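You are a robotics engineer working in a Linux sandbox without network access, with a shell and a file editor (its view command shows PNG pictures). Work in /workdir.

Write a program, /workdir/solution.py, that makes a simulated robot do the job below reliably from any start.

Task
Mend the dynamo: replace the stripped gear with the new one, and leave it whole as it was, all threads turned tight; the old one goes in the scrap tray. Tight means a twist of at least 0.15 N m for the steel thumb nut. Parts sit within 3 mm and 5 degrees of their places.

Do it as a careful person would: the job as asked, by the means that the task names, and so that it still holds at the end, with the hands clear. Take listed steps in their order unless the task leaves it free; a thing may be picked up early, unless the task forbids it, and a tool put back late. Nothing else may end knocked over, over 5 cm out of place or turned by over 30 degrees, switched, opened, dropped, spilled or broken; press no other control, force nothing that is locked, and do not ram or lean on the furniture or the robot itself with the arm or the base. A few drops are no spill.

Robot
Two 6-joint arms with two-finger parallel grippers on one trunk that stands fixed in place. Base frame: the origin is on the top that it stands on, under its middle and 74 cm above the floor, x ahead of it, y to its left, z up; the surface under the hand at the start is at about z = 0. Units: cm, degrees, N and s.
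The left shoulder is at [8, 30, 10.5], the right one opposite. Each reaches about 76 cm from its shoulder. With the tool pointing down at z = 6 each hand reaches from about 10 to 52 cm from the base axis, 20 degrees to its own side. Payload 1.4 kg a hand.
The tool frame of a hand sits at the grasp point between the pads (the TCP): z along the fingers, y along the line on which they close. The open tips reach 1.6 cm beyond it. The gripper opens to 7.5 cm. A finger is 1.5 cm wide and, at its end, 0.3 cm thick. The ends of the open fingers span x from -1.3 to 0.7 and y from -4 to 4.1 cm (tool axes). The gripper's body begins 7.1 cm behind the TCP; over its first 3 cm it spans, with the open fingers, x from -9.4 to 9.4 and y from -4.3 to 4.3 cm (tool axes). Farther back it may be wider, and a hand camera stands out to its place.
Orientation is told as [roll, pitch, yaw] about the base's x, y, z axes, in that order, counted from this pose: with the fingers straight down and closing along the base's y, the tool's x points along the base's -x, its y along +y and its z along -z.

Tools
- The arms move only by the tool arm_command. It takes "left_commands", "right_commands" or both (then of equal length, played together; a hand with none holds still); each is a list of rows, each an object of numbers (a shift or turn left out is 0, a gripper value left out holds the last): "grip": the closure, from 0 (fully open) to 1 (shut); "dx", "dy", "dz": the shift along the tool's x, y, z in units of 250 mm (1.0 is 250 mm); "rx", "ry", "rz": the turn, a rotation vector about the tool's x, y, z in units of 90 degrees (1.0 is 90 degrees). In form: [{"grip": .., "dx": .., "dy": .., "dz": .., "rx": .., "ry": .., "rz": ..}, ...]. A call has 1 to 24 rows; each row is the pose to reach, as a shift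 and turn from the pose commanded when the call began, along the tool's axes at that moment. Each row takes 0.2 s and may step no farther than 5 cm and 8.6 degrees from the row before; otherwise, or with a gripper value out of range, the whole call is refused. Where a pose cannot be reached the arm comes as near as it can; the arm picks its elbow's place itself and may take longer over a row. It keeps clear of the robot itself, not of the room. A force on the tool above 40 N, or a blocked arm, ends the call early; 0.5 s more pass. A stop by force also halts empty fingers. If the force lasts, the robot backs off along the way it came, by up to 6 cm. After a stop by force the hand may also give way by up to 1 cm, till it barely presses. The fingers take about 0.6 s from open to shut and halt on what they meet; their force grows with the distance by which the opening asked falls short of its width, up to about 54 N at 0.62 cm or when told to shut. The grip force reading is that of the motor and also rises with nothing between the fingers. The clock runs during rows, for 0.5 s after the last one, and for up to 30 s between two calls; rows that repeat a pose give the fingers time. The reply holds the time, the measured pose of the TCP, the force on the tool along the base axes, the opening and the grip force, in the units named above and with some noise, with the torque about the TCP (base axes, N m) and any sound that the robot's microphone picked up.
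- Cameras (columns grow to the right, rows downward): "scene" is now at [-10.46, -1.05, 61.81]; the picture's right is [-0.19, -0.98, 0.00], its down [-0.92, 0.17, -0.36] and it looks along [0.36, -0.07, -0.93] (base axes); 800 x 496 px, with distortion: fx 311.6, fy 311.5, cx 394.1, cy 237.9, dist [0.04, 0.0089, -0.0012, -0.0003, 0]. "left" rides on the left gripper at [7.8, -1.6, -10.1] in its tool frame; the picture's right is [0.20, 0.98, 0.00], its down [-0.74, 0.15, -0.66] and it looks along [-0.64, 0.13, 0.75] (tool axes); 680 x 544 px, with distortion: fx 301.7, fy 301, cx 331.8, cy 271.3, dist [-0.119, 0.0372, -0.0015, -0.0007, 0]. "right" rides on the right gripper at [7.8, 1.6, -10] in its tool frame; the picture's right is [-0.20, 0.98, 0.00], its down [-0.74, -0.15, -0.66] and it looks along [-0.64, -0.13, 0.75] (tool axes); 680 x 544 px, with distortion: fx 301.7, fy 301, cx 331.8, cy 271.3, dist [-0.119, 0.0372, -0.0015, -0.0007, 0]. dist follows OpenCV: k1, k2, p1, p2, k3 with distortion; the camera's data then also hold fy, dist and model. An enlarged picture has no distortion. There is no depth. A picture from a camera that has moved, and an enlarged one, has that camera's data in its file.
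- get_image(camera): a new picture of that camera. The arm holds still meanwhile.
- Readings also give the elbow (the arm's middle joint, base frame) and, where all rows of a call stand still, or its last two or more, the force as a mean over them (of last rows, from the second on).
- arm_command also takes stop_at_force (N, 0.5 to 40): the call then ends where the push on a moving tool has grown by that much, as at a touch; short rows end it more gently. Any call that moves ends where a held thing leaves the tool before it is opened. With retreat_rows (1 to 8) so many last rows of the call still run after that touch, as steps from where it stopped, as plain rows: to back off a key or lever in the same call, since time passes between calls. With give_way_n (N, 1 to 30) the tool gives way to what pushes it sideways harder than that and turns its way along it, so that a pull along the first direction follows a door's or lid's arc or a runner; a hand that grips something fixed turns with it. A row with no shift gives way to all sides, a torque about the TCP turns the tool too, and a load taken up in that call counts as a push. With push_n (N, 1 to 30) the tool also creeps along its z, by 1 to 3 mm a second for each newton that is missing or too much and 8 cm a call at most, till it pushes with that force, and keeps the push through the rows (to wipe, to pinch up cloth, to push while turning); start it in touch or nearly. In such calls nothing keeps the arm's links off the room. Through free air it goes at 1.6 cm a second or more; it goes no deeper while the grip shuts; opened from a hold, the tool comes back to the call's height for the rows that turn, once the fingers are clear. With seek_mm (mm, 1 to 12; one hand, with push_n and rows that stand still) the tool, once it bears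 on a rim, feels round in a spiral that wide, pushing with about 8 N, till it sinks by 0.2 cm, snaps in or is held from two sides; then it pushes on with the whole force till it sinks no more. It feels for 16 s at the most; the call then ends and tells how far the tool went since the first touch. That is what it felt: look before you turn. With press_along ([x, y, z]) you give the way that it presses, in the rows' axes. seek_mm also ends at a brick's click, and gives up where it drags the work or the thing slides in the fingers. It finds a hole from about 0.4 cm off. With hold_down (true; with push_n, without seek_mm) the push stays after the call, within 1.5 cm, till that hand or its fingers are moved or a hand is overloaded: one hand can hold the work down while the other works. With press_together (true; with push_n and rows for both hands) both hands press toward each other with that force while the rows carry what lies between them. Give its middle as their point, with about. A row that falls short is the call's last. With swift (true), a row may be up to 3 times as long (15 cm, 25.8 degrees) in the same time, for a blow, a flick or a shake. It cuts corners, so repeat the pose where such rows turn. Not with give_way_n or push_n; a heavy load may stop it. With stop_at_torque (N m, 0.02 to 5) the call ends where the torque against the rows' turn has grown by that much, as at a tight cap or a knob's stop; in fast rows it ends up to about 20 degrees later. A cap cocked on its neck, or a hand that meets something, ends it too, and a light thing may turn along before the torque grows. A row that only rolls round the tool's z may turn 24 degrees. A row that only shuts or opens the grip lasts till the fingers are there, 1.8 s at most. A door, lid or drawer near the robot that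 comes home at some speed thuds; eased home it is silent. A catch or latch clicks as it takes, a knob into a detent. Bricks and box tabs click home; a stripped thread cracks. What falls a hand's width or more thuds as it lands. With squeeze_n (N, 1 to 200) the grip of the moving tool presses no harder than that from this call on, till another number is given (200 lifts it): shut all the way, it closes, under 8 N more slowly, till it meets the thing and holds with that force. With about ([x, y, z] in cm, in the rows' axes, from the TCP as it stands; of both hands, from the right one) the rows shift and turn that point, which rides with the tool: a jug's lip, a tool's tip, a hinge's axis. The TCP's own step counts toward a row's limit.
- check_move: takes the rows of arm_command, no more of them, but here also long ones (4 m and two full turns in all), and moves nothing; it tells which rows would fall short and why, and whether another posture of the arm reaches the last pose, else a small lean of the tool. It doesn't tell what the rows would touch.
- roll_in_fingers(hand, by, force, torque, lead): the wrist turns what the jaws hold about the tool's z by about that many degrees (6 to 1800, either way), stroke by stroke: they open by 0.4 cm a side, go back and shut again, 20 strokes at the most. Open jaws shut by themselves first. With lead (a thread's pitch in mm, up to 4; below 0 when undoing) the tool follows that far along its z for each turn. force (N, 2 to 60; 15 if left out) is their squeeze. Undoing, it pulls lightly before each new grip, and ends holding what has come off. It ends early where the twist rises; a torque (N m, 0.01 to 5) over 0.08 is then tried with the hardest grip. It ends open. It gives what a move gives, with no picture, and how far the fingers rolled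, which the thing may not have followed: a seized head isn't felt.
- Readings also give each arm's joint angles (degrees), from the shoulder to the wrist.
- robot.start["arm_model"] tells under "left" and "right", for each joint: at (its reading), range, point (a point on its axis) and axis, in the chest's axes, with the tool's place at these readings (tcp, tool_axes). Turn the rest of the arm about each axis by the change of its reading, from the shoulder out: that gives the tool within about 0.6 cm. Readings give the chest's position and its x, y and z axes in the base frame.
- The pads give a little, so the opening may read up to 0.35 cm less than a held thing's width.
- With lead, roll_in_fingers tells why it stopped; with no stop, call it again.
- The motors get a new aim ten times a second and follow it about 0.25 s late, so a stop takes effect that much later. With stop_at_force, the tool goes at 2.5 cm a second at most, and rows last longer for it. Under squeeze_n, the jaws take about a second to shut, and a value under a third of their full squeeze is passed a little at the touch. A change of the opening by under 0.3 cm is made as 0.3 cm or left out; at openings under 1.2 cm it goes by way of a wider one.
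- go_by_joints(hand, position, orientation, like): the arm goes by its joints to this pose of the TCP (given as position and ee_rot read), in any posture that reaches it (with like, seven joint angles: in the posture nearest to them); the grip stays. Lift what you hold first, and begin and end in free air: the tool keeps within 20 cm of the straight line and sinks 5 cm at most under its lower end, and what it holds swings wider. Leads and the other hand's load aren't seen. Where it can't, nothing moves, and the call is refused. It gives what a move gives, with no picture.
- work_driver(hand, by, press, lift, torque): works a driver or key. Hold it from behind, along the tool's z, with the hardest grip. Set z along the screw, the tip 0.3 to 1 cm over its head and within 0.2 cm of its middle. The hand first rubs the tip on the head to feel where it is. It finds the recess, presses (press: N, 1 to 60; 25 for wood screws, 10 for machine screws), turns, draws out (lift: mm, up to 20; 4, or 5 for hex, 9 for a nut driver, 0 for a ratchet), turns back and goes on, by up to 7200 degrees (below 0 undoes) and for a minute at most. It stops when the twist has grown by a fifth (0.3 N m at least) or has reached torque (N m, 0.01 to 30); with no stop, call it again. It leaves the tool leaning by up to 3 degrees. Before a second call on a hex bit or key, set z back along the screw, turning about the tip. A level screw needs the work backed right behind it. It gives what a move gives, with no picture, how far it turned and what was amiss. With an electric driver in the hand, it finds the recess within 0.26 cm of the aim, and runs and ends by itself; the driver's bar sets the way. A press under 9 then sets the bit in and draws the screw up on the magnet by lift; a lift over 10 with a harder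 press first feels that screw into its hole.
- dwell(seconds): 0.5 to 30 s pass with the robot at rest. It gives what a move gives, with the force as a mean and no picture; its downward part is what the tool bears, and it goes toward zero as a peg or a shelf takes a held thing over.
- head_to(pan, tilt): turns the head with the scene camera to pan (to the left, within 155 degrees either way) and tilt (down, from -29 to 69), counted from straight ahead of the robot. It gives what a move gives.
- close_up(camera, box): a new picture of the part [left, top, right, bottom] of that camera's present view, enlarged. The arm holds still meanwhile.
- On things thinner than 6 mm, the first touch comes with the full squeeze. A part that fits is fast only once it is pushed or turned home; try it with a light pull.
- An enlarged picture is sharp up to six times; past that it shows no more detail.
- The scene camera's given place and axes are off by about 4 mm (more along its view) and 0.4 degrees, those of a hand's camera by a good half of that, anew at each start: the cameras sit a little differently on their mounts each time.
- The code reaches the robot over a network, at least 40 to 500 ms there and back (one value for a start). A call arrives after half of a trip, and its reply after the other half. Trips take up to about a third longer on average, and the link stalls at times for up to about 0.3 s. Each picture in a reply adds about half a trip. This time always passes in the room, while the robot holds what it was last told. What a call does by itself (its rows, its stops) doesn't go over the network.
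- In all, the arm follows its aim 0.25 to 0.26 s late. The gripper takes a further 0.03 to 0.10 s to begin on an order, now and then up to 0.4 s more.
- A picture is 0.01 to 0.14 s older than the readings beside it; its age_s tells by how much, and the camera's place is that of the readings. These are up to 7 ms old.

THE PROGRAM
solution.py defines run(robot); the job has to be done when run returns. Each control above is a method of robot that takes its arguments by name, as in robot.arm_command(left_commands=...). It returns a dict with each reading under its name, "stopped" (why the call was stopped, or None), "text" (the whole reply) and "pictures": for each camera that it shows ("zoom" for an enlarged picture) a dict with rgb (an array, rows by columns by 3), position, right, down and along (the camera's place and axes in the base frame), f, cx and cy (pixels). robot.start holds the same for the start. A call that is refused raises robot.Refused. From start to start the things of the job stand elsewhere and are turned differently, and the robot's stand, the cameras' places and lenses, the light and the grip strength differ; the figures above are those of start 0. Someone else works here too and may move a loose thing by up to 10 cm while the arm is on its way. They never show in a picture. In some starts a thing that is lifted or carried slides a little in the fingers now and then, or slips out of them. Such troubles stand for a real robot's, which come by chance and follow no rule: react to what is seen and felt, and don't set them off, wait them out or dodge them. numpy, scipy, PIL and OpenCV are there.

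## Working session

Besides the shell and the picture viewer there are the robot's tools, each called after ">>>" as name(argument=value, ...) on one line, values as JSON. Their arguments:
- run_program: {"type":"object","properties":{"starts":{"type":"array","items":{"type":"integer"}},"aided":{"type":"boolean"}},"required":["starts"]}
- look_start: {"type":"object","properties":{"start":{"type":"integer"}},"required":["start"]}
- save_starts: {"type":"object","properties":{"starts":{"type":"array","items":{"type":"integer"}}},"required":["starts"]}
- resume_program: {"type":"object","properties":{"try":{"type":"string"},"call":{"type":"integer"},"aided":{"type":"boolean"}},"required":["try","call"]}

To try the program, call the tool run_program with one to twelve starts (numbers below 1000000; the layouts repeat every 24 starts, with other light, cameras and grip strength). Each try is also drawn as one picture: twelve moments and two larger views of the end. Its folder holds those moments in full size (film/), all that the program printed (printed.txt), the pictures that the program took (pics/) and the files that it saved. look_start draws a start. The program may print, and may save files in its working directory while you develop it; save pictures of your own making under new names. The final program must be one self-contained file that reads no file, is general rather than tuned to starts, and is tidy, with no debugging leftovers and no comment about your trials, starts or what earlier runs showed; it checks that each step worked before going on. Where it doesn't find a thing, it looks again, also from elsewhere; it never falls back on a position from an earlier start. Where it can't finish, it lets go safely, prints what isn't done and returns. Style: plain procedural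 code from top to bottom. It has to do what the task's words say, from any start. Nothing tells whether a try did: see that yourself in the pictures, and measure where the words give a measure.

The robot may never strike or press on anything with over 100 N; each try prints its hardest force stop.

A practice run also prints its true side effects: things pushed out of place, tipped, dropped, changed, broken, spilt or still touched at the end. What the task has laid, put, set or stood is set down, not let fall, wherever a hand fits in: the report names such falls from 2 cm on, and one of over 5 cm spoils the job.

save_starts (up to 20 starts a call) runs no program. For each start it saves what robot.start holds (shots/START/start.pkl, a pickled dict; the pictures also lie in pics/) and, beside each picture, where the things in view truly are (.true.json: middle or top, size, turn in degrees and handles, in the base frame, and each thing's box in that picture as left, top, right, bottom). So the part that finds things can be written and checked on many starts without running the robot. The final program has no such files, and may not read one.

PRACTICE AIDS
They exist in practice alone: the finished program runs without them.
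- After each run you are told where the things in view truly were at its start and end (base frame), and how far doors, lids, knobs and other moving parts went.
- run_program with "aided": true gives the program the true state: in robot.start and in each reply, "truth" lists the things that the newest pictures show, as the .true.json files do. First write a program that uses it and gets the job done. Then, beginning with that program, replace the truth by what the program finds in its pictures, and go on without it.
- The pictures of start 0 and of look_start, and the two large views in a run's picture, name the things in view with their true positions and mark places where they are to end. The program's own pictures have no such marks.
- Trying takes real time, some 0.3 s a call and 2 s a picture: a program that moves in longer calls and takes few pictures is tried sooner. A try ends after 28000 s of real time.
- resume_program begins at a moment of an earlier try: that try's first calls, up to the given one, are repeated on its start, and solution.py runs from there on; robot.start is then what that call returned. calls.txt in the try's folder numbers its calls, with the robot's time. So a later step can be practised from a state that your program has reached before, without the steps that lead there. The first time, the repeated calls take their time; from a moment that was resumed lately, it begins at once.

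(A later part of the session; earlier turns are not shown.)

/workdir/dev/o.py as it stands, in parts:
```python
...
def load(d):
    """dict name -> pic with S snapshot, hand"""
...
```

```bash
cd /workdir/dev; cat p4_job.py; cat dev.py
```

```text
# ---------------------------------------------------------------- the job

STUD = {'left': -10.0, 'right': 10.0}
ALONG = {'left': 0.0, 'right': 180.0}
SHAFT, PIN = -3.48, 1.56
TRAVEL = 12.5


def over(u, v, z, yaw):
    return dynamo() @ upright(u, v, z, yaw)


def rest_pose(hand):
    return upright(21, 30 * SIDE[hand], 13, 0)


def rise(hand, z=TRAVEL, **options):
    goal = true_pose(hand)
    goal[2, 3] = z
    return move(hand, goal, **options)


def yaw_at_roll(hand, place, roll):
    """The heading that the hand has over this place when its last joint reads roll."""
    yaw = heading(forward(hand, joints_for(hand, upright(*place, 0)) * [1, 1, 1, 1, 1, 0]))
    for _ in range(12):
        yaw += np.clip(roll - SIDE[hand] * joints_for(hand, upright(*place, yaw))[5], -40, 40) * 0.8
    return yaw


def wake(hand):
    x, y, z = read_pose(hand)[:3, 3]
    move(hand, upright(22, y, max(z, 13), 0))
    move(hand, rest_pose(hand))
    trace('mount', fit_mount(hand, picture(hand)))
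    for u, yaw in ((0.9, -20), (0.5, 25), (0.7, 0)):
        move(hand, over(u * STUD[hand], 0, TRAVEL + 0.5, ALONG[hand] + yaw))
        look(hand)
        show(hand)


def go(hand, goal, height=TRAVEL):
    """Up, across at a safe height and down."""
    here = true_pose(hand)
    if np.linalg.norm(goal[:2, 3] - here[:2, 3]) > 1.5 or abs(wrap(heading(goal) - heading(here))) > 20:
        if here[2, 3] < height - 0.5:
            rise(hand, height)
        if goal[2, 3] < height - 0.5:
            move(hand, pose(z=height - goal[2, 3]) @ goal)
    move(hand, goal)


def lower(hand, goal, force=6):
    """Go down the last bit slowly, till the goal or till something is met."""
    move(hand, goal, pace=0.15, stop_at_force=force)
    trace('lower', (true_pose(hand)[2, 3] - goal[2, 3]).round(2), (S['read']['stopped'] or '')[:60])


def easiest(hand, place, yaws):
    """The first of these headings that the wrist can take over a place."""
    rolls = [abs(joints_for(hand, upright(*place[:3], yaw))[5]) for yaw in yaws]
    return next((yaw for yaw, roll in zip(yaws, rolls) if roll < 105), yaws[int(np.argmin(rolls))])


def grasp_pose(hand, name, thing):
    place = thing[:3, 3] + [0, 0, PARTS[name]['tips'] + TIP]
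    u, v, _ = carry(inv(dynamo()), place)
    away = np.array([u - np.clip(u, -11.5, 11.5), v])
    reach = place[:2] - [6, 30 * SIDE[hand]]
    yaw = np.degrees(np.arctan2(reach[1], reach[0])) + (45 * SIDE[hand] if np.linalg.norm(reach) < 18 else 0)
    if np.linalg.norm(away) < 9:
        yaw = heading(dynamo()) + np.degrees(np.arctan2(away[1], away[0]))
    if name == 'knob':
        yaw += wrap(heading(thing) - yaw, 30)
    if name == 'bar':
        yaw = heading(thing)
    return upright(*place, easiest(hand, place, [yaw, yaw + 180]))


def find(hand, name, near):
    """Look for a part from above where it is expected, then from round about."""
    above = grasp_pose(hand, name, near)
    above[2, 3] = TRAVEL
    for shift in ((0, 0), (-7, 0), (7, 0), (0, -9), (0, 9)):
        view = above @ pose(*shift)
        if shift != (0, 0) and (joint_margin(joints_for(hand, view)) < 1 or view[0, 3] > 29 or view[0, 3] < 11):
            continue
        go(hand, view)
        pic = picture(hand)
        sight_case(hand, pic)
        found = spot(hand, pic, name, near, 15)
        if found is not None:
            return found
    raise Trouble(f'the {name} is not to be found')


def grip(hand, name):
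    return abs(shut(hand, PARTS[name]['force']) - PARTS[name]['width']) < 0.25


def let_go(hand, name):
    set_opening(hand, PARTS[name]['width'] + 1.8)


def pick(hand, name, near):
    """Take up a part that lies about; give its pose in the tool frame."""
    for _ in range(4):
        let_go(hand, name)
        near = find(hand, name, near)
        go(hand, pose(z=4.0) @ grasp_pose(hand, name, near))
        found = spot_closely(hand, name, near)
        if found is None:
            continue
        near, grasp = found, grasp_pose(hand, name, found)
        move(hand, pose(z=0.8) @ grasp, pace=1.2)
        lower(hand, grasp, 10)
        if grip(hand, name):
            show(hand, 'gripped')
            held = inv(true_pose(hand)) @ near
            rise(hand, grasp[2, 3] + 2, pace=0.7)
            held = in_hand(hand, name, DOWN @ pose(z=-TIP - PARTS[name]['tips'], rz=heading(near) - heading(grasp)))
            if held is not None:
                return held
            lower(hand, grasp)
    raise Trouble(f'the {name} could not be taken up')


def set_down(hand, name, goal):
    """Lower what is held till it stands, and let go; goal is the hand's pose then."""
    go(hand, pose(z=1.0) @ goal)
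    lower(hand, pose(z=-0.35) @ goal)
    let_go(hand, name)


def stroke_ends(hand):
    place = carry(dynamo(), [STUD[hand], 0, 8.6])
    return [yaw_at_roll(hand, place, roll) - heading(dynamo()) for roll in (-111, 111)]


def comes_free(hand, u):
    """Lift what is gripped a little; where the case comes along, go down again."""
    look(hand)
    start, lifted = true_pose(hand)[2, 3], 0.0
    for step in (0.6, 0.6):
        send(hand, [pose(z=-step * f) for f in (0.33, 0.67, 1)])
        lifted += step
        gap = true_pose(hand)[2, 3] - start - case_raised(hand, u)
        show(hand, f'pulled {lifted} gap {gap:.2f}')
        if gap < 0.4 * lifted:
            send(hand, [pose(z=lifted * f) for f in (0.33, 0.67, 1)])
            loosen_dynamo(0.1, 0.4)
            return False
    return True


def undo_nut(hand, risen=0.0):
    u = STUD[hand]
    set_opening(hand, 4.2)
    first, last = stroke_ends(hand)
    if not risen:
        move(hand, over(u, 0, 11, first), spin=15, swift=True)
        look(hand)
    for _ in range(16):
        aim = upright(u, 0, 6.85 + TIP + risen, first)
        move(hand, dynamo() @ aim, pace=1.5, spin=18, swift=True, rest=1)
        settle(hand, aim)
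        width = shut(hand, 25)
        show(hand, 'shut')
        if abs(width - 2.43) > 0.2:
            raise Trouble('no nut')
        risen = min(risen + 0.1 * (last - first) / 360, 0.7)
        move(hand, over(u, 0, 6.85 + TIP + risen, last), spin=10.5, swift=True)
        show(hand, 'turned')
        loosen_dynamo(0.05, 0.25)
        if risen > 0.61 and comes_free(hand, u):
            return
        set_opening(hand, 4.2)


SWERVE = [pose(z=-0.4), pose(0.45, 0, -0.7, 1, 0, 2), pose(0, 0.45, -0.7, 0, 1, 2), pose(z=-0.6), pose(z=-0.3), np.eye(4)]


def part_pose(hand, held):
    return inv(dynamo()) @ true_pose(hand) @ held


def hover(hand, name, held, target):
    """Hold a part at a pose in the dynamo's frame. As the joints stick, each correction ends on the same path."""
    holes = [[u, 0, 0] for u in (STUD.values() if name == 'bar' else [0])]
    move(hand, dynamo() @ target @ inv(held))
    for attempt in range(6):
        step = inv(true_pose(hand)) @ dynamo() @ target @ inv(held)
        send(hand, [step @ swerve for swerve in SWERVE])
        look(hand)
        miss = carry(part_pose(hand, held), holes) - carry(target, holes)
        trace('  hover', miss.round(2).tolist(), numbers(inv(target) @ part_pose(hand, held))[3:].round(1))
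        if np.linalg.norm(miss[:, :2], axis=1).max() < 0.05 + 0.01 * attempt:
            return


import pickle, copy, time as _time, os
np.set_printoptions(linewidth=200, suppress=True, precision=3)
LOG = []
T0=_time.time()
def trace(*a): print(f"[{len(LOG)+S.get('base',0)} {S['read']['time']:.0f}s w{_time.time()-T0:.0f}]", *a)
def checkpoint(name):
    pickle.dump(({k: v for k, v in S.items() if k != 'robot'}, len(LOG) + S.get('base', 0)), open(f'ck_{name}.pkl', 'wb'))
    print('CHECKPOINT', name, 'call', len(LOG) + S.get('base', 0))
def relens():
    S.setdefault('place', {})
    if 'lens' not in S: S['lens'] = pickle.load(open('/workdir/shots/0/start.pkl', 'rb'))['pictures']
def restore(robot, path):
    d, n = pickle.load(open(path, 'rb')); S.update(d); S['robot'] = robot; S['base'] = n; relens()
def restore_log(robot, d, call):
    L = pickle.load(open(d + '/log.pkl', 'rb')); base = next(e['S'].get('base', 0) for _, _, e in L if e.get('S'))
    snap = [e['S'] for _, _, e in L[:call - base + 1] if e.get('S')][-1]
    S.update(snap); S['robot'] = robot; S['base'] = call; relens()
    S['read'] = [e for _, _, e in L[:call - base + 1] if 'left_position' in e][-1]
def show(h, tag=''):
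    r = S['read']; extra = [l for l in r['text'].split('\n') if not l.startswith(('right_', 'left_', 'chest', 'head', 'time', 'left joints', 'right joints', 'stops so far'))]
    T = inv(dynamo()) @ true_pose(h)
    trace(tag, 'at', T[:3, 3].round(2), numbers(T @ DOWN)[3:].round(1), 'F', r[h + '_force'], 'T', r[h + '_torque'], 'w', r[h + '_grip_width'], r[h + '_finger_force'], (r['stopped'] or '')[:70], extra or '')
def truth(name, r=None):
    return [(t.get('centre'), t.get('yaw'), t.get('tilt'), t.get('foot_top_z')) for t in (r or LOG[-1][2]).get('truth', []) if t['name'] == name]
class Spy:
    def __init__(self, robot): self._r = robot; self.start = robot.start; self.Refused = robot.Refused
    def __getattr__(self, name):
        f = getattr(self._r, name)
        def call(**kw):
            r = f(**kw)
            e = {k: v for k, v in r.items() if k != 'pictures'}
            e['pics'] = {c: {k: v for k, v in p.items() if k != 'rgb'} for c, p in r.get('pictures', {}).items()}
            e['S'] = copy.deepcopy({k: v for k, v in S.items() if k not in ('robot','lens')}) if e['pics'] else None
            if e['S']: e['S']['read'] = {k: v for k, v in e['S']['read'].items() if k != 'pictures'}
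            LOG.append((name, kw, e))
            return r
        return call
def dev_run(robot, body):
    try: body(Spy(robot))
    finally:
        s = {k: v for k, v in robot.start.items() if k != 'pictures'}
        s['pics'] = {c: {k: v for k, v in p.items() if k != 'rgb'} for c, p in robot.start.get('pictures', {}).items()}; s['S'] = None
        pickle.dump([('start', {}, s)] + LOG, open('log.pkl', 'wb'))
def zoom_at(h,P,w):
    return enlarged(h,carry(inv(true_pose(h))@dynamo(),P),w)
```

```bash
cd /workdir/dev; for f in e10 e11 e12 e16 e17 e18 t17; do echo "##### $f"; cat $f.py; done; cat o.py mont.py
```

```text
##### e10
def body(robot):
    begin(robot)
    S['state'][26:]=spot_dynamo(prepared(robot.start['pictures']['scene']))
    S['cover'][26:,26:]=np.diag([.7,.7,1])**2
    h='right'; wake(h); move(h,rest_pose(h))
    h='left'; wake(h)
    set_opening(h,6.2)
    aim=upright(SHAFT,0,7.3+TIP,0); move(h,over(SHAFT,0,11,0)); pic=look(h); zoom_tool(h,pic,(0,0,3),w=160); move(h,dynamo()@aim,pace=1); settle(h,aim,near=0.1,tries=2)
    shut(h,40); show(h); rise(h,10.5,pace=0.3); pic=look(h); zoom_tool(h,pic,w=180); rise(h); show(h); pic=look(h); zoom_tool(h,pic,(0,0,4),w=180)
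    move(h,upright(18,30,TRAVEL,0)); move(h,upright(15,47,TRAVEL,40)); picture(h)
    set_down(h,upright(15,47,0.6+TIP,40)); set_opening(h,6.5); rise(h,6); picture(h); rise(h); picture(h); print(truth('hand knob'))
    move(h,rest_pose(h))
    checkpoint('knob')
    for h in ('left','right'):
        undo_nut(h); u=STUD[h]
        print(truth('steel thumb nut'),truth('dynamo case'))
        rise(h,11,pace=0.5); loosen_dynamo(0.1,0.5)
        yaw=90
        move(h,over(u,3.7,11,yaw)); pic=look(h); zoom_tool(h,pic,w=113)
        set_down(h,over(u,3.7,4.2+TIP,yaw)); set_opening(h,4.6); rise(h,8); pic=look(h); zoom_tool(h,pic,(0,0,3),w=130); rise(h); look(h)
        print(truth('steel thumb nut'),truth('dynamo case'))
        move(h,rest_pose(h))
        checkpoint('nut_'+h)
def run(robot): dev_run(robot,body)
##### e11
def body(robot):
    restore_log(robot,'/workdir/runs/013_start0',93)
    for h in ('left','right'):
        undo_nut(h,0.549 if h=='left' else 0); u=STUD[h]
        print(truth('steel thumb nut'),truth('dynamo case'))
        rise(h,11,pace=0.5); loosen_dynamo(0.1,0.5)
        checkpoint('off_'+h)
        yaw=90
        move(h,over(u,3.7,11,yaw)); pic=look(h); zoom_tool(h,pic,w=113)
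        set_down(h,over(u,3.7,4.2+TIP,yaw)); set_opening(h,4.6); rise(h,8); pic=look(h); zoom_tool(h,pic,(0,0,3),w=130); rise(h); look(h)
        print(truth('steel thumb nut'),truth('dynamo case'))
        move(h,rest_pose(h))
        checkpoint('nut_'+h)
def run(robot): dev_run(robot,body)
##### e12
def zoom_at(h,pic,P,w):
    return enlarged(h,pic,project(pic,carry(inv(hand_camera(h,pic))@dynamo(),P)),w)
def body(robot):
    restore(robot,'/workdir/runs/014_start0/ck_nut_right.pkl')
    h='left'
    set_opening(h,5)
    move(h,over(-3,0,TRAVEL,0)); look(h); move(h,over(0,0,10,0)); pic=look(h); zoom_at(h,pic,(-3.5,0,6.8),113)
    aim=upright(0,0,5.85+TIP,0); move(h,dynamo()@aim,pace=1); settle(h,aim)
    shut(h,40); show(h,'shut'); pic=look(h); show(h); zoom_at(h,pic,(-3.5,0,6.8),113); zoom_at(h,pic,(10,0,6.8),113)
    for z in (8.2,9.0,9.8):
        move(h,over(0,0,z,0),pace=0.3); pic=look(h); show(h,'lift'); print(truth('cover bar'),truth('dynamo case'))
    zoom_at(h,pic,(-3.5,0,7.8),130); zoom_at(h,pic,(10,0,7.8),113)
    rise(h,11); checkpoint('bar_up')
    move(h,upright(24,28,11,-30)); move(h,upright(26,42,11,0)); picture(h); print(truth('cover bar'))
    set_down(h,upright(26,42,TIP,0)); show(h); picture(h); set_opening(h,5); rise(h,6); picture(h); rise(h); picture(h); print(truth('cover bar'))
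    move(h,rest_pose(h)); pic=picture(h); print(truth('new gear'))
    move(h,upright(21,31,6,0)); pic=picture(h); zoom_tool(h,pic,(0,0,4.5),130); move(h,rest_pose(h))
    for u,z,yaw in ((1.5,TRAVEL,0),(6,11,0),(1.5,10,90)):
        move(h,over(u,0,z,yaw)); pic=look(h); zoom_at(h,pic,(1.5,0,5),200); zoom_at(h,pic,(-3.5,0,6),130)
    move(h,rest_pose(h))
    checkpoint('bar_off')
def run(robot): dev_run(robot,body)
##### e16
def tr(name): return truth(name)
def body(robot):
    restore(robot,'/workdir/runs/015_start0/ck_bar_off.pkl')
    h='right'
    let_go(h,'old gear'); pic=picture(h); tray=spot_tray(pic,hand_camera(h))
    go(h,over(PIN,0,10.5,200)); look(h)
    aim=upright(PIN,0,4.85+TIP,200); move(h,dynamo()@aim,pace=1.2); settle(h,aim); print(grip(h,'old gear')); show(h)
    rise(h,8.6,pace=0.3); show(h); rise(h,10.5)
    go(h,upright(*tray,10.5,20),10.5); pic=picture(h); tray=spot_tray(pic,hand_camera(h))
    set_down(h,'old gear',upright(*tray,0.4+0.85+TIP,20)); rise(h)
    go(h,rest_pose(h))
    h='left'
    held=pick(h,'new gear',pose(21,31,0.4))
    def report(tag,name):
        show(h,tag); look(h); T=part_pose(h,held)
        print('   ',tag,numbers(T).round(2),tr(name),[t[0][1] for t in (tr('small gear'),tr('large gear')) if t],tr('dynamo case')[0][:2]); return T
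    for yaw in (0,30,-30,0):
        go(h,over(PIN+2,0,10.5,yaw),10.5)
        go(h,over(PIN,0,8.7,yaw),9); held=in_hand(h,'new gear',held)
        base=heading(DOWN@held)+yaw
        target=pose(PIN-0.01,0,6.0,rz=base+wrap(9-base,18))
        move(h,dynamo()@target@inv(held))
        hover(h,'new gear',held,target)
        lower(h,pose(z=-2.1)@true_pose(h),8); T=report('lowered','new gear')
        if yaw!=0 or 'second' not in S: S['second']=1; move(h,pose(z=2.1)@true_pose(h),pace=0.5)
        if yaw==0 and S.get('n'): break
        S['n']=1
    let_go(h,'new gear'); rise(h,11); report('released','new gear')
    checkpoint('gear_in')
    held=pick(h,'bar',pose(26.6,42.3,0))
    go(h,over(0,0,10.5,0),11); held=in_hand(h,'bar',held)
    target=pose(0,0,7.8)
    move(h,dynamo()@target@inv(held)); held=in_hand(h,'bar',held)
    hover(h,'bar',held,target)
    lower(h,pose(z=-2.1)@true_pose(h),8); T=report('lowered','cover bar')
    if T[2,3]<6.2:
        let_go(h,'bar'); rise(h,11); report('released','cover bar')
    checkpoint('bar_on')
def run(robot): dev_run(robot,body)
##### e17
def body(robot):
    restore(robot,'/workdir/runs/020_start0/ck_bar_on.pkl')
    def nut_truth(h):
        t=[x for x in truth('steel thumb nut') if np.linalg.norm(np.array(x[0][:2])-carry(dynamo(),[STUD[h],0,0])[:2])<3]
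        return t
    for h in ('left','right'):
        u=STUD[h]
        if h=='right': go(h,over(u,0,12.5,180)); look(h)
        held=pick(h,'nut',dynamo()@pose(u,3.7,3.8))
        first,last=stroke_ends(h)
        go(h,over(u,0,10.5,last),10.5); held=in_hand(h,'nut',held); look(h)
        base=heading(DOWN@held)
        hover(h,'nut',held,pose(u,0,7.4,rz=last+base))
        lower(h,pose(z=-0.6)@true_pose(h),5); show(h,'lowered'); look(h); print(numbers(part_pose(h,held)).round(2),nut_truth(h))
        for yaw in np.linspace(last,first,5)[1:]:
            z=part_pose(h,held)[2,3]
            move(h,dynamo()@pose(u,0,z,rz=yaw+base)@inv(held),pivot=held[:3,3],push_n=4); show(h,'turn'); look(h); print(numbers(part_pose(h,held)).round(2),nut_truth(h))
        checkpoint('started_'+h)
        sunk=0.067
        for k in range(13):
            set_opening(h,4.2)
            aim=upright(u,0,7.46+TIP-sunk,last)
            move(h,dynamo()@aim,pace=1.5,spin=18,swift=True,rest=1); settle(h,aim); print('nut',nut_truth(h),truth('dynamo case'))
            w=shut(h,25)
            sunk=min(sunk+0.1*(last-first)/360,0.61)
            stop=move(h,over(u,0,7.46+TIP-sunk,first),stop_at_torque=0.3,**(dict(spin=10.5,swift=True) if k<7 else {})); show(h,f'stroke {k} w {w}')
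            loosen_dynamo(0.05,0.25)
            if stop: break
        r=robot.dwell(seconds=0.5); print(r[h+'_torque'])
        set_opening(h,4.2); show(h,'open'); look(h); print('nut',nut_truth(h),truth('dynamo case'))
        rise(h); go(h,rest_pose(h))
        checkpoint('tight_'+h)
def run(robot): dev_run(robot,body)
##### e18
def body(robot):
    restore(robot,'/workdir/runs/021_start0/ck_tight_left.pkl')
    def nut_truth(h):
        return [x for x in truth('steel thumb nut') if np.linalg.norm(np.array(x[0][:2])-carry(dynamo(),[STUD[h],0,0])[:2])<3]
    h='left'
    held=pick(h,'knob',pose(15.0,46.8,0,rz=41))
    go(h,over(SHAFT,0,11.5,0),11.5); held=in_hand(h,'knob',held); look(h)
    base=heading(DOWN@held)
    hover(h,'knob',held,pose(SHAFT,0,7.8,rz=base+wrap(-base,30)))
    z=zoom_at(h,(SHAFT,0,8),8)
    for k in range(9):
        send(h,[pose(z=0.1),pose(z=0.2),pose(z=0.2),pose(z=0.2)]); show(h,'down'); look(h); print(numbers(part_pose(h,held)).round(2),truth('hand knob'))
    send(h,[np.eye(4)]*8,push_n=25); show(h,'push'); look(h); print(numbers(part_pose(h,held)).round(2),truth('hand knob'),truth('large gear'))
    held=in_hand(h,'knob',held)
    for k in range(6):
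        send(h,[pose(z=-0.1),pose(z=-0.2),pose(z=-0.2),pose(z=-0.2)]); show(h,'up'); look(h); print(numbers(part_pose(h,held)).round(2),truth('hand knob'),truth('dynamo case'))
    send(h,[np.eye(4)]*12,push_n=25); show(h,'push'); look(h); print(numbers(part_pose(h,held)).round(2),truth('hand knob'),truth('large gear'))
    let_go(h,'knob'); rise(h); look(h); print(truth('hand knob'))
    u=-10; first,last=stroke_ends(h); set_opening(h,4.2)
    go(h,over(u,0,11,20)); aim=upright(u,0,6.85+TIP,20); move(h,dynamo()@aim); settle(h,aim); print(shut(h,200)); show(h)
    for step in [-3]*12+[3]*16:
        send(h,[pose(rz=-step)]*3); look(h); show(h,f'{step}'); print('      ',nut_truth(h),truth('dynamo case'))
def run(robot): dev_run(robot,body)
##### t17
exec(open('/workdir/dev/o.py').read())
def is_bare(colour):
    hue = np.stack([contrast(colour[..., 0], colour[..., 2]), contrast(colour[..., 0], colour[..., 1])], -1)
    usual = np.median(hue[(hue[..., 0] > 0.07) & (hue[..., 0] < 0.36)], 0)
    return (hue[...,0]>0.5*usual[0])&(hue[...,0]<usual[0]+0.17) & (np.abs(hue[...,1]-usual[1])<0.06), usual
ims=[]
for s in range(0,20):
    st=pickle.load(open(f'/workdir/shots/{s}/start.pkl','rb'))
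    pic=prepared(st['pictures']['left']); pic['name']=str(s)
    g,col,seen=plan_view(pic,camera_pose(pic),0,(10,15),(50,65),0.2)
    b,u=is_bare(col); print(s,u.round(2),end='; ')
    col=col*seen[...,None]; col2=col.copy(); col2[~b]=col2[~b]*0.5+np.array([120,0,120])*1.0
    m=Image.fromarray(np.uint8(np.clip(col2,0,255))[::-1,::-1]); ImageDraw.Draw(m).text((3,3),str(s),fill='yellow'); ims.append(m)
    f=sorted(glob.glob(f'/workdir/shots/{s}/**/*scene.true.json',recursive=True)); d=json.load(open(f[0])); d=d if isinstance(d,list) else d.get('things',d)
    print([(t['name'],t.get('yaw')) for t in d if t['name'] in('dynamo case','hand knob','large gear','stripped gear')],[(t['name'],t['centre']) for t in d if 'centre' in t and (t['centre'][1]>38 or t['centre'][1]<-30) and t['centre'][0]<55])
sheet(ims,5)
import glob as _g
for _f in sorted(_g.glob('/workdir/dev/p[0-9]_*.py')): exec(open(_f).read())
import pickle, json, glob, copy
from PIL import Image, ImageDraw
np.set_printoptions(linewidth=200, suppress=True, precision=3)
def trace(*a): print(*a)
def load(d):
    """dict name -> pic with S snapshot, hand"""
    d='/workdir/runs/'+d
    L = pickle.load(open(d + '/log.pkl', 'rb')); out = {}; last=None
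    files = {c: sorted(glob.glob(f'{d}/pics/*_{c}.png'),key=lambda f:int(f.split('/')[-1].split('_')[0])) for c in ('left', 'right', 'scene', 'zoom')}
    n={c:sum(c in e['pics'] for _,_,e in L) for c in files}
    for c in files: files[c]=files[c][len(files[c])-n[c]:] if n[c]<=len(files[c]) else [None]*(n[c]-len(files[c]))+files[c]
    base=next((e['S'].get('base',0) for _,_,e in L if e.get('S')),0)
    for i, (k, a, e) in enumerate(L):
        for c, p in e['pics'].items():
            f = files[c].pop(0)
            if f is None or e['S'] is None: continue
            p = dict(p); p['file']=f; p['name'] = f.split('/')[-1][:-4]; p['hand'] = a.get('camera', c); p['S']=e['S']; p['call']=i+base; p['truth']=e.get('truth')
            out[p['name']]=p
    return out
def use(p):
    S.clear(); S.update(copy.deepcopy(p['S']))
    q=prepared(dict(p, rgb=np.array(Image.open(p['file']).convert('RGB'))))
    if p['hand'] in SIDE and 'zoom' not in p['name']: q['hidden']=gripper_mask(p['hand'],q)
    return q
def overlay(pic, sets, z=1):
    m = Image.fromarray(pic['rgb']).resize((pic['rgb'].shape[1] * z, pic['rgb'].shape[0] * z), Image.BICUBIC); d = ImageDraw.Draw(m)
    for px, col in sets:
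        for x, y in (np.asarray(px).reshape(-1, 2) + 0.5) * z - 0.5: d.rectangle([x - 0.6, y - 0.6, x + 0.6, y + 0.6], fill=col)
    d.text((3,3),pic.get('name',''),fill='yellow')
    return m
def sheet(ims, cols=3, out='/tmp/a.png', w=None):
    if w: ims=[m.resize((w,int(m.height*w/m.width)),Image.LANCZOS) for m in ims]
    w=max(m.width for m in ims); h=max(m.height for m in ims); W=Image.new('RGB',(w*cols,h*((len(ims)+cols-1)//cols)))
    for i,m in enumerate(ims): W.paste(m,((i%cols)*w,(i//cols)*h))
    W.save(out)
def ortho(pic,cam,z,c,half,n=500,tick=0.5):
    g,col,seen=plan_view(pic,cam,z,np.array(c)-half,np.array(c)+half,2*half/n)
    m=Image.fromarray(np.uint8(col*seen[...,None]).transpose(1,0,2)[::-1]); d=ImageDraw.Draw(m)
    for t in np.arange(-np.floor(half/tick),np.floor(half/tick)+1)*tick:
        p=(t+half)/2/half*n; d.line([p,n/2-3,p,n/2+3],fill='cyan'); d.line([n/2-3,p,n/2+3,p],fill='cyan')
    d.text((3,3),f"{pic['name']} z={z}",fill='yellow'); return m
import sys
from PIL import Image, ImageDraw
def mont(files, out='/tmp/a.png', cols=3, w=560):
    ims=[Image.open(f).convert('RGB') for f in files]
    ims=[m.resize((w,int(m.height*w/m.width)),Image.LANCZOS) for m in ims]
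    h=max(m.height for m in ims); rows=(len(ims)+cols-1)//cols
    W=Image.new('RGB',(w*cols,h*rows))
    for i,(m,f) in enumerate(zip(ims,files)):
        ImageDraw.Draw(m).text((3,3),f.split('/')[-1],fill='yellow'); W.paste(m,((i%cols)*w,(i//cols)*h))
    W.save(out)
if __name__=='__main__':
    mont(sys.argv[3:],cols=int(sys.argv[1]),w=int(sys.argv[2]))
```

View /workdir/start0/pics/000_scene.png

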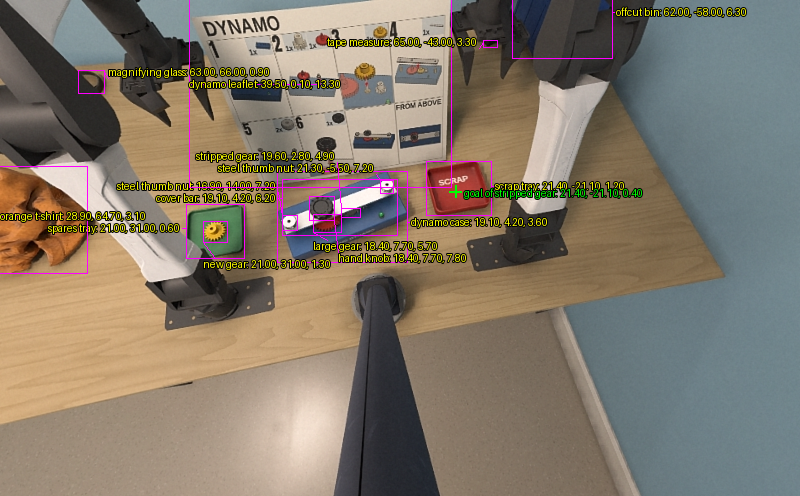

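```bash
cd /workdir/runs; ls; grep -v "^      \|^\[[0-9 .-]*\] \[" 022_start0/printed.txt | cut -c1-190 | sed -n '1,200p' | grep -E "down|push|up |\] -?3 at" | cut -c1-170; grep -E "stroke|turn|lowered" 021_start0/printed.txt | cut -c1-210
```

```text
002_start0
003_start0
004_start0
005_start2
006_start0
006_start12
006_start8
007_start0
008_start0
009_start0
010_start0
011_start0
012_start15
012_start19
012_start8
013_start0
014_start0
015_start0
016_start0
017_start0
018_start0
019_start0
020_start0
021_start0
022_start0
[525 979s w226] down at [-3.38 -0.08  9.81] [1.  1.1 1.4] F [0.7, 0.5, -0.1] T [0.02, 0.01, -0.02] w 4.38 32.3  
[527 982s w230] down at [-3.35 -0.12  9.6 ] [1.1 1.  1.4] F [0.8, -0.5, 0.7] T [0.01, 0.04, 0.0] w 4.38 32.6  
[529 984s w234] down at [-3.35 -0.15  9.47] [1.1 1.1 1.5] F [0.0, 0.8, 0.5] T [0.02, -0.01, -0.02] w 4.38 32.4  
[531 986s w238] down at [-3.36 -0.13  9.32] [1.1 1.1 1.5] F [0.1, 0.0, 0.6] T [0.01, 0.04, -0.03] w 4.38 32.6  
[533 989s w241] down at [-3.38 -0.13  9.19] [1.  1.1 1.5] F [2.1, -3.4, 6.5] T [-0.03, 0.03, 0.0] w 4.38 32.5  
[535 991s w246] down at [-3.47 -0.1   9.16] [1.  1.1 1.5] F [1.9, -3.4, 12.7] T [-0.08, 0.07, 0.01] w 4.38 32.4  
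[537 994s w250] down at [-3.45 -0.18  9.18] [1.  1.2 1.3] F [2.5, -3.0, 15.1] T [-0.07, 0.08, -0.03] w 4.38 32.3  
[539 996s w255] down at [-3.45 -0.13  9.08] [1.2 1.  1.4] F [1.9, -2.5, 18.4] T [-0.03, 0.08, -0.02] w 4.38 32.0  ['heard: snap']
[541 998s w259] down at [-3.55 -0.13  9.03] [1.2 1.1 1.5] F [1.3, -2.8, 21.3] T [0.03, 0.17, 0.0] w 4.38 32.4  
[543 1002s w265] push at [-3.54 -0.12  8.99] [1.2 1.  1.4] F [0.7, -1.5, 25.4] T [-0.04, 0.12, -0.03] w 4.38 33.0  
[546 1005s w272] up at [-3.41 -0.13  9.13] [1.3 0.8 1.3] F [0.3, -2.9, 22.3] T [0.03, 0.13, 0.01] w 4.38 32.8  
[548 1007s w276] up at [-3.35 -0.09  9.19] [1.3 0.6 1.4] F [-0.3, -2.5, 19.4] T [0.05, 0.1, 0.0] w 4.38 32.4  
[550 1010s w280] up at [-3.46 -0.13  9.14] [1.3 0.8 1.3] F [0.0, 0.3, 14.5] T [-0.05, 0.08, 0.0] w 4.38 32.1  
[552 1012s w284] up at [-3.44 -0.15  9.18] [1.1 0.9 1.3] F [-1.6, 2.4, 8.2] T [-0.02, 0.01, 0.03] w 4.38 32.4  
[554 1014s w288] up at [-3.45 -0.13  9.17] [1.1 1.  1.3] F [-2.2, 3.3, 1.5] T [-0.07, -0.02, 0.0] w 4.38 32.3  
[556 1017s w292] up at [-3.39 -0.14  9.18] [1.1 1.1 1.3] F [-1.8, 2.5, -1.4] T [-0.03, -0.02, 0.0] w 4.38 32.5  
[558 1021s w299] push at [-3.66 -0.14  8.83] [1.1 1.2 1.4] F [0.1, -2.4, 25.9] T [-0.07, 0.07, 0.0] w 4.38 32.4  
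[571 1035s w315] -3 at [-10.06  -0.06   8.31] [-0.  -0.1 18.9] F [1.5, -1.2, -0.3] T [-0.04, 0.18, 0.29] w 2.42 53.4  
[573 1037s w320] -3 at [-10.06  -0.07   8.31] [ 0.1 -0.2 16.2] F [-2.5, 1.3, -0.1] T [0.0, 0.02, 0.31] w 2.42 53.8  
[575 1039s w324] -3 at [-10.06  -0.07   8.3 ] [ 0.2 -0.1 13.9] F [-0.5, 0.7, 0.4] T [-0.03, -0.05, 0.38] w 2.42 54.2  
[577 1041s w328] -3 at [-10.07  -0.08   8.3 ] [ 0.3 -0.3 11.1] F [-1.0, 1.7, -0.2] T [0.08, -0.21, 0.37] w 2.4 54.0  
[579 1044s w333] -3 at [-10.07  -0.08   8.3 ] [ 0.3 -0.4  8.2] F [1.2, -1.1, -0.2] T [-0.03, -0.15, 0.45] w 2.4 53.8  
[581 1046s w338] -3 at [-10.07  -0.07   8.3 ] [ 0.3 -0.4  5.4] F [0.5, -0.2, -0.1] T [-0.04, -0.08, 0.48] w 2.4 54.0  
[583 1048s w342] -3 at [-10.09  -0.07   8.3 ] [ 0.3 -0.5  2.7] F [1.4, -1.4, 0.0] T [-0.09, -0.02, 0.55] w 2.4 54.0  
[585 1050s w346] -3 at [-10.1   -0.08   8.29] [ 0.6 -0.4 -0.2] F [-0.2, 2.9, -0.6] T [-0.13, 0.01, 0.56] w 2.4 54.1  
[587 1052s w351] -3 at [-10.09  -0.08   8.29] [ 0.7 -0.4 -3.1] F [2.2, -1.7, 1.0] T [-0.1, -0.05, 0.62] w 2.4 54.3  
[589 1054s w356] -3 at [-10.12  -0.07   8.29] [ 0.7 -0.6 -5.8] F [1.3, 0.4, 0.9] T [-0.1, 0.02, 0.58] w 2.4 53.6  
[591 1056s w362] -3 at [-10.11  -0.07   8.29] [ 0.7 -0.5 -8.8] F [4.1, -0.1, 2.1] T [-0.1, 0.33, 0.71] w 2.42 53.9  
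[593 1059s w368] -3 at [-10.11  -0.06   8.29] [  0.6  -0.7 -11.5] F [-0.1, -1.7, 0.5] T [-0.12, -0.18, 0.64] w 2.4 53.5  
[595 1061s w372] 3 at [-10.11  -0.05   8.27] [  0.4  -0.6 -11.8] F [-1.6, -1.9, 0.4] T [-0.08, -0.22, 0.18] w 2.4 54.2  
[597 1063s w377] 3 at [-10.1   -0.05   8.28] [  0.   -0.3 -11.3] F [-5.0, 0.6, 0.3] T [0.1, -0.38, -0.18] w 2.4 54.7  
[599 1065s w382] 3 at [-10.11  -0.03   8.28] [-0.4 -0.5 -9.6] F [-2.7, -0.7, -0.1] T [-0.05, -0.07, -0.44] w 2.42 54.3  
[601 1067s w386] 3 at [-10.08  -0.05   8.28] [-0.4 -0.3 -6.8] F [-2.7, -0.2, 0.1] T [0.09, -0.11, -0.39] w 2.4 54.1  
[603 1069s w391] 3 at [-10.07  -0.05   8.28] [-0.3 -0.4 -4.4] F [-2.1, -1.8, -1.0] T [-0.02, -0.26, -0.52] w 2.4 54.0  
[605 1072s w395] 3 at [-10.07  -0.05   8.27] [-0.3 -0.4 -1.8] F [-1.8, 1.3, 0.5] T [-0.03, 0.1, -0.54] w 2.4 53.4  
[607 1074s w400] 3 at [-10.07  -0.06   8.26] [-0.1 -0.4  1.4] F [1.5, -0.6, 1.8] T [-0.07, 0.18, -0.43] w 2.4 53.8  
[609 1076s w405] 3 at [-10.06  -0.05   8.27] [-0.3 -0.3  5.1] F [-1.8, -2.3, -0.1] T [0.09, -0.32, -0.42] w 2.4 54.7  
[611 1078s w410] 3 at [-10.06  -0.06   8.27] [-0.1 -0.2  7.9] F [-1.2, 2.5, -0.3] T [-0.11, 0.13, -0.41] w 2.4 54.0  
[613 1080s w415] 3 at [-10.07  -0.06   8.27] [-0.1 -0.4 11.5] F [-0.4, -2.5, 1.5] T [0.04, -0.17, -0.33] w 2.4 54.3  
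[615 1082s w420] 3 at [-10.08  -0.06   8.28] [-0.1 -0.5 14.7] F [-0.2, -2.2, 1.2] T [0.08, 0.03, -0.3] w 2.4 54.4  
[617 1084s w425] 3 at [-10.07  -0.06   8.27] [ 0.  -0.5 18. ] F [-0.7, -2.9, 0.8] T [0.13, -0.22, -0.28] w 2.4 53.8  
[619 1087s w429] 3 at [-10.06  -0.07   8.27] [ 0.2 -0.4 21.1] F [-1.6, 2.3, -0.7] T [-0.19, 0.07, -0.25] w 2.4 53.6  
[621 1089s w434] 3 at [-10.05  -0.07   8.27] [ 0.2 -0.4 24.9] F [-0.3, -2.5, 1.0] T [0.13, -0.12, -0.13] w 2.4 53.9  
[623 1091s w439] 3 at [-10.04  -0.07   8.27] [ 0.1 -0.3 28. ] F [-1.4, -1.6, 0.1] T [0.04, -0.2, -0.1] w 2.4 54.0  
[625 1093s w444] 3 at [-10.03  -0.07   8.26] [ 0.3 -0.3 30.7] F [-1.0, 1.4, 0.0] T [-0.19, 0.01, -0.14] w 2.4 53.6  
[441 794s w163] lowered at [-10.1    0.2    8.95] [ -0.6  -0.4 148.3] F [0.4, -0.4, 1.4] T [0.1, 0.09, -0.02] w 2.43 21.1 stopped in row 4 (left hand): the force on the tool changed by as much ["stopped in row 
[443 798s w169] turn at [-9.94  0.12  8.89] [-0.2 -0.2 86.4] F [0.5, 3.2, 6.2] T [0.01, 0.12, 0.07] w 2.43 21.4  
[445 801s w175] turn at [-9.86 -0.    8.93] [-0.1  0.3 24.5] F [2.4, -0.8, 6.1] T [0.05, 0.14, 0.01] w 2.43 21.2  
[447 805s w180] turn at [-9.99 -0.05  8.78] [ -0.2   0.1 -37. ] F [1.2, -2.1, 7.6] T [0.06, -0.05, 0.09] w 2.43 21.2  
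[449 808s w186] turn at [-10.17  -0.     8.69] [ -0.3   1.  -98.8] F [0.0, -0.9, 3.7] T [-0.19, 0.05, 0.04] w 2.43 22.0  
[455 823s w202] stroke 0 w 2.43 at [-10.05  -0.24   8.79] [ -0.4  -0.2 -98.7] F [1.3, -2.0, -0.6] T [-0.01, -0.06, 0.08] w 2.43 21.4  
[462 839s w218] stroke 1 w 2.46 at [-9.98  0.05  8.83] [ -0.1   0.3 -98.7] F [-0.5, -2.5, 0.3] T [-0.28, -0.11, 0.07] w 2.46 21.7  
[467 853s w233] stroke 2 w 2.43 at [-9.98  0.11  8.76] [  0.4   0.3 -98.7] F [-1.9, 0.4, 0.7] T [-0.04, 0.01, 0.02] w 2.43 25.9  
[472 867s w249] stroke 3 w 2.43 at [-9.94  0.05  8.67] [  0.3   0.2 -98.9] F [1.9, -3.4, 1.0] T [-0.04, 0.11, 0.04] w 2.43 21.0  
[477 882s w265] stroke 4 w 2.43 at [-10.01   0.01   8.57] [ -0.2  -0.  -98.7] F [-1.1, -2.7, 0.1] T [-0.3, -0.05, 0.08] w 2.43 21.6  
[482 896s w284] stroke 5 w 2.46 at [-9.94  0.02  8.56] [  0.2   0.4 -98.6] F [2.1, -2.3, -0.1] T [0.09, 0.11, 0.03] w 2.46 21.5  
[487 910s w303] stroke 6 w 2.43 at [-9.99  0.06  8.46] [  0.2   0.3 -98.8] F [1.5, 0.6, 0.3] T [-0.2, -0.13, -0.04] w 2.43 26.6  
[493 928s w330] stroke 7 w 2.43 at [-10.02  -0.14   8.42] [ -0.1  -0.6 -98.7] F [-3.1, 2.2, 0.5] T [-0.2, -0.05, 0.14] w 2.46 22.1  
[499 940s w342] stroke 8 w 2.43 at [-10.1    0.11   8.37] [  0.5  -0.5 133.8] F [1.8, -1.7, 0.6] T [0.14, 0.03, -0.13] w 2.43 26.4 stopped in row 3 (left hand): the torque grew by the amount asked; the ['stoppe
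[532 992s w396] lowered at [10.11 -0.27  9.09] [  -1.1   -0.4 -102.6] F [-1.2, -0.6, 1.5] T [0.01, 0.01, -0.03] w 2.46 20.9 stopped in row 4 (right hand): the force on the tool changed by as muc ["stopped in ro
[534 995s w401] turn at [ 9.9  -0.14  8.98] [  -0.9    0.5 -161.5] F [-2.0, -3.1, 5.5] T [-0.07, 0.15, 0.02] w 2.46 21.0  
[536 999s w408] turn at [9.92 0.06 8.9 ] [  0.3  -0.7 137.6] F [-2.1, -2.9, 5.5] T [0.01, 0.04, 0.1] w 2.46 22.0  
    move(h,dynamo()@pose(u,0,z,rz=yaw+base)@inv(held),pivot=held[:3,3],push_n=4); show(h,'turn'); look(h); print(numbers(part_pose(h,held)).round(2),nut_truth(h))
```

```bash
cd /workdir; python3 - <<'E'
import json,glob,numpy as np
for s in range(20):
    f=sorted(glob.glob(f'/workdir/shots/{s}/**/*scene.true.json',recursive=True)); d=json.load(open(f[0])); d=d if isinstance(d,list) else d.get('things',d)
    g={t['name']:t for t in d}
    if s==0: print([ (t['name'],t.get('size')) for t in d])
    c=g['dynamo case']; l=g.get('dynamo leaflet'); 
    print(s,c['centre'][:2],c['yaw'],'leaf',l['centre'],l.get('yaw'),'scrap',g['scrap tray']['centre'][:2],g['scrap tray'].get('yaw'),'gear',g.get('new gear',{}).get('centre'))
E
cat dev/e14.py
```

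```text
[('dynamo case', [24.5, 11.0, 7.1]), ('large gear', [6.3, 6.3, 3.4]), ('new gear', [4.3, 4.3, 1.8]), ('cover bar', [23.0, 3.2, 0.5]), ('steel thumb nut', [2.5, 2.5, 1.4]), ('steel thumb nut', [2.5, 2.5, 1.4]), ('hand knob', [4.6, 4.6, 2.2]), ('stripped gear', [4.3, 3.9, 1.8]), ('scrap tray inside', [11.0, 10.0]), ('spares tray', [11.0, 11.0, 1.2]), ('scrap tray', [12.0, 11.0, 2.4]), ('dynamo leaflet', [42.0, 19.3, 26.5]), ('tape measure', [7.2, 3.2, 6.7]), ('offcut bin', [15.0, 23.5, 12.5]), ('orange t-shirt', None), ('magnifying glass', [19.0, 8.3, 1.8])]
0 [19.1, 4.2] -77.0 leaf [39.5, 0.1, 13.3] -91.0 scrap [21.4, -21.1] -90.0 gear [21.0, 31.0, 1.3]
1 [20.4, 4.7] -101.0 leaf [39.6, 11.8, 13.3] -89.0 scrap [21.9, -17.4] -88.0 gear [21.0, 31.0, 1.3]
2 [17.8, 4.3] -81.0 leaf [40.0, 0.8, 13.3] -87.0 scrap [21.5, -19.1] -87.0 gear [21.0, 31.0, 1.3]
3 [17.7, 8.6] -104.0 leaf [40.3, 2.1, 13.3] -92.0 scrap [22.5, -14.9] -89.0 gear [21.0, 31.0, 1.3]
4 [18.5, 7.4] -67.0 leaf [40.4, 9.6, 13.3] -91.0 scrap [22.0, -17.1] -95.0 gear [21.0, 31.0, 1.3]
5 [18.4, 9.3] -77.0 leaf [40.1, -1.9, 13.3] -89.0 scrap [16.9, -11.8] -3.0 gear [21.0, 31.0, 1.3]
6 [21.3, 10.0] -83.0 leaf [40.1, 0.8, 13.3] -90.0 scrap [20.8, -11.8] 162.0 gear [21.0, 31.0, 1.3]
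7 [18.4, 7.0] -83.0 leaf [39.9, 6.9, 13.3] -87.0 scrap [21.2, -20.2] -92.0 gear [21.0, 31.0, 1.3]
8 [16.3, 10.3] -98.0 leaf [39.7, 2.7, 13.3] -85.0 scrap [21.0, -17.5] -90.0 gear [21.0, 31.0, 1.3]
9 [19.2, 5.2] -110.0 leaf [40.0, 7.0, 13.3] -90.0 scrap [21.9, -22.3] -85.0 gear [21.0, 31.0, 1.3]
10 [15.4, 5.3] -72.0 leaf [39.8, -1.9, 13.3] -90.0 scrap [22.8, -20.7] -91.0 gear [21.0, 31.0, 1.3]
11 [15.2, 6.7] -93.0 leaf [38.5, 7.7, 13.3] -92.0 scrap [21.0, -17.5] -90.0 gear [21.0, 31.0, 1.3]
12 [19.4, 9.1] -79.0 leaf [39.9, 7.3, 13.3] -90.0 scrap [21.0, -20.3] -79.0 gear [21.0, 31.0, 1.3]
13 [21.1, 6.0] -82.0 leaf [40.0, 7.0, 13.3] -90.0 scrap [21.6, -16.1] -72.0 gear [21.0, 31.0, 1.3]
14 [22.9, 10.3] -90.0 leaf [40.6, 6.9, 13.3] -89.0 scrap [20.2, -11.8] -166.0 gear [21.0, 31.0, 1.3]
15 [14.6, 8.0] -93.0 leaf [40.1, 7.4, 13.3] -95.0 scrap [21.0, -12.5] -90.0 gear [21.0, 36.0, 1.3]
16 [19.1, 6.8] -76.0 leaf [40.2, 6.4, 13.3] -89.0 scrap [22.3, -15.1] -93.0 gear [21.0, 31.0, 1.3]
17 [19.2, 7.2] -84.0 leaf [39.8, -1.9, 13.3] -90.0 scrap [22.7, -18.0] -93.0 gear [21.0, 31.0, 1.3]
18 [20.0, 9.0] -97.0 leaf [38.5, -1.2, 13.3] -89.0 scrap [21.0, -17.5] -90.0 gear [21.0, 31.0, 1.3]
19 [12.7, 5.7] -91.0 leaf [40.1, 8.0, 13.3] -92.0 scrap [21.8, -20.6] -93.0 gear [21.0, 31.0, 1.3]
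def rows_of(steps):
    return [dict(zip(('dx','dy','dz','rx','ry','rz'),map(float,numbers(s)/[25,25,25,90,90,90]))) for s in steps]
def body(robot):
    begin(robot)
    h='left'
    p=read_pose(h)[:3,3]
    move(h,upright(22,p[1],13,0)); move(h,upright(22,30,13,0))
    for sw in (0,50,-50):
      for z in (1.5,2.8,5.8):
        for r in (9,11,13,15,17,19):
            s=''
            x,y=6+r*np.cos(np.radians(sw)),30+r*np.sin(np.radians(sw))
            for yaw in range(-105,106,15):
                rep=robot.check_move(left_commands=rows_of([inv(read_pose(h))@upright(x,y,13,sw+yaw),inv(read_pose(h))@upright(x,y,z,sw+yaw)]))
                t=rep['text']
                s+='.' if 'every row' in t else 'B' if 'body' in t else 'J' if 'joint' in t else '?'
            print(sw,z,r,s)
    print(t)
def run(robot): dev_run(robot,body)
```

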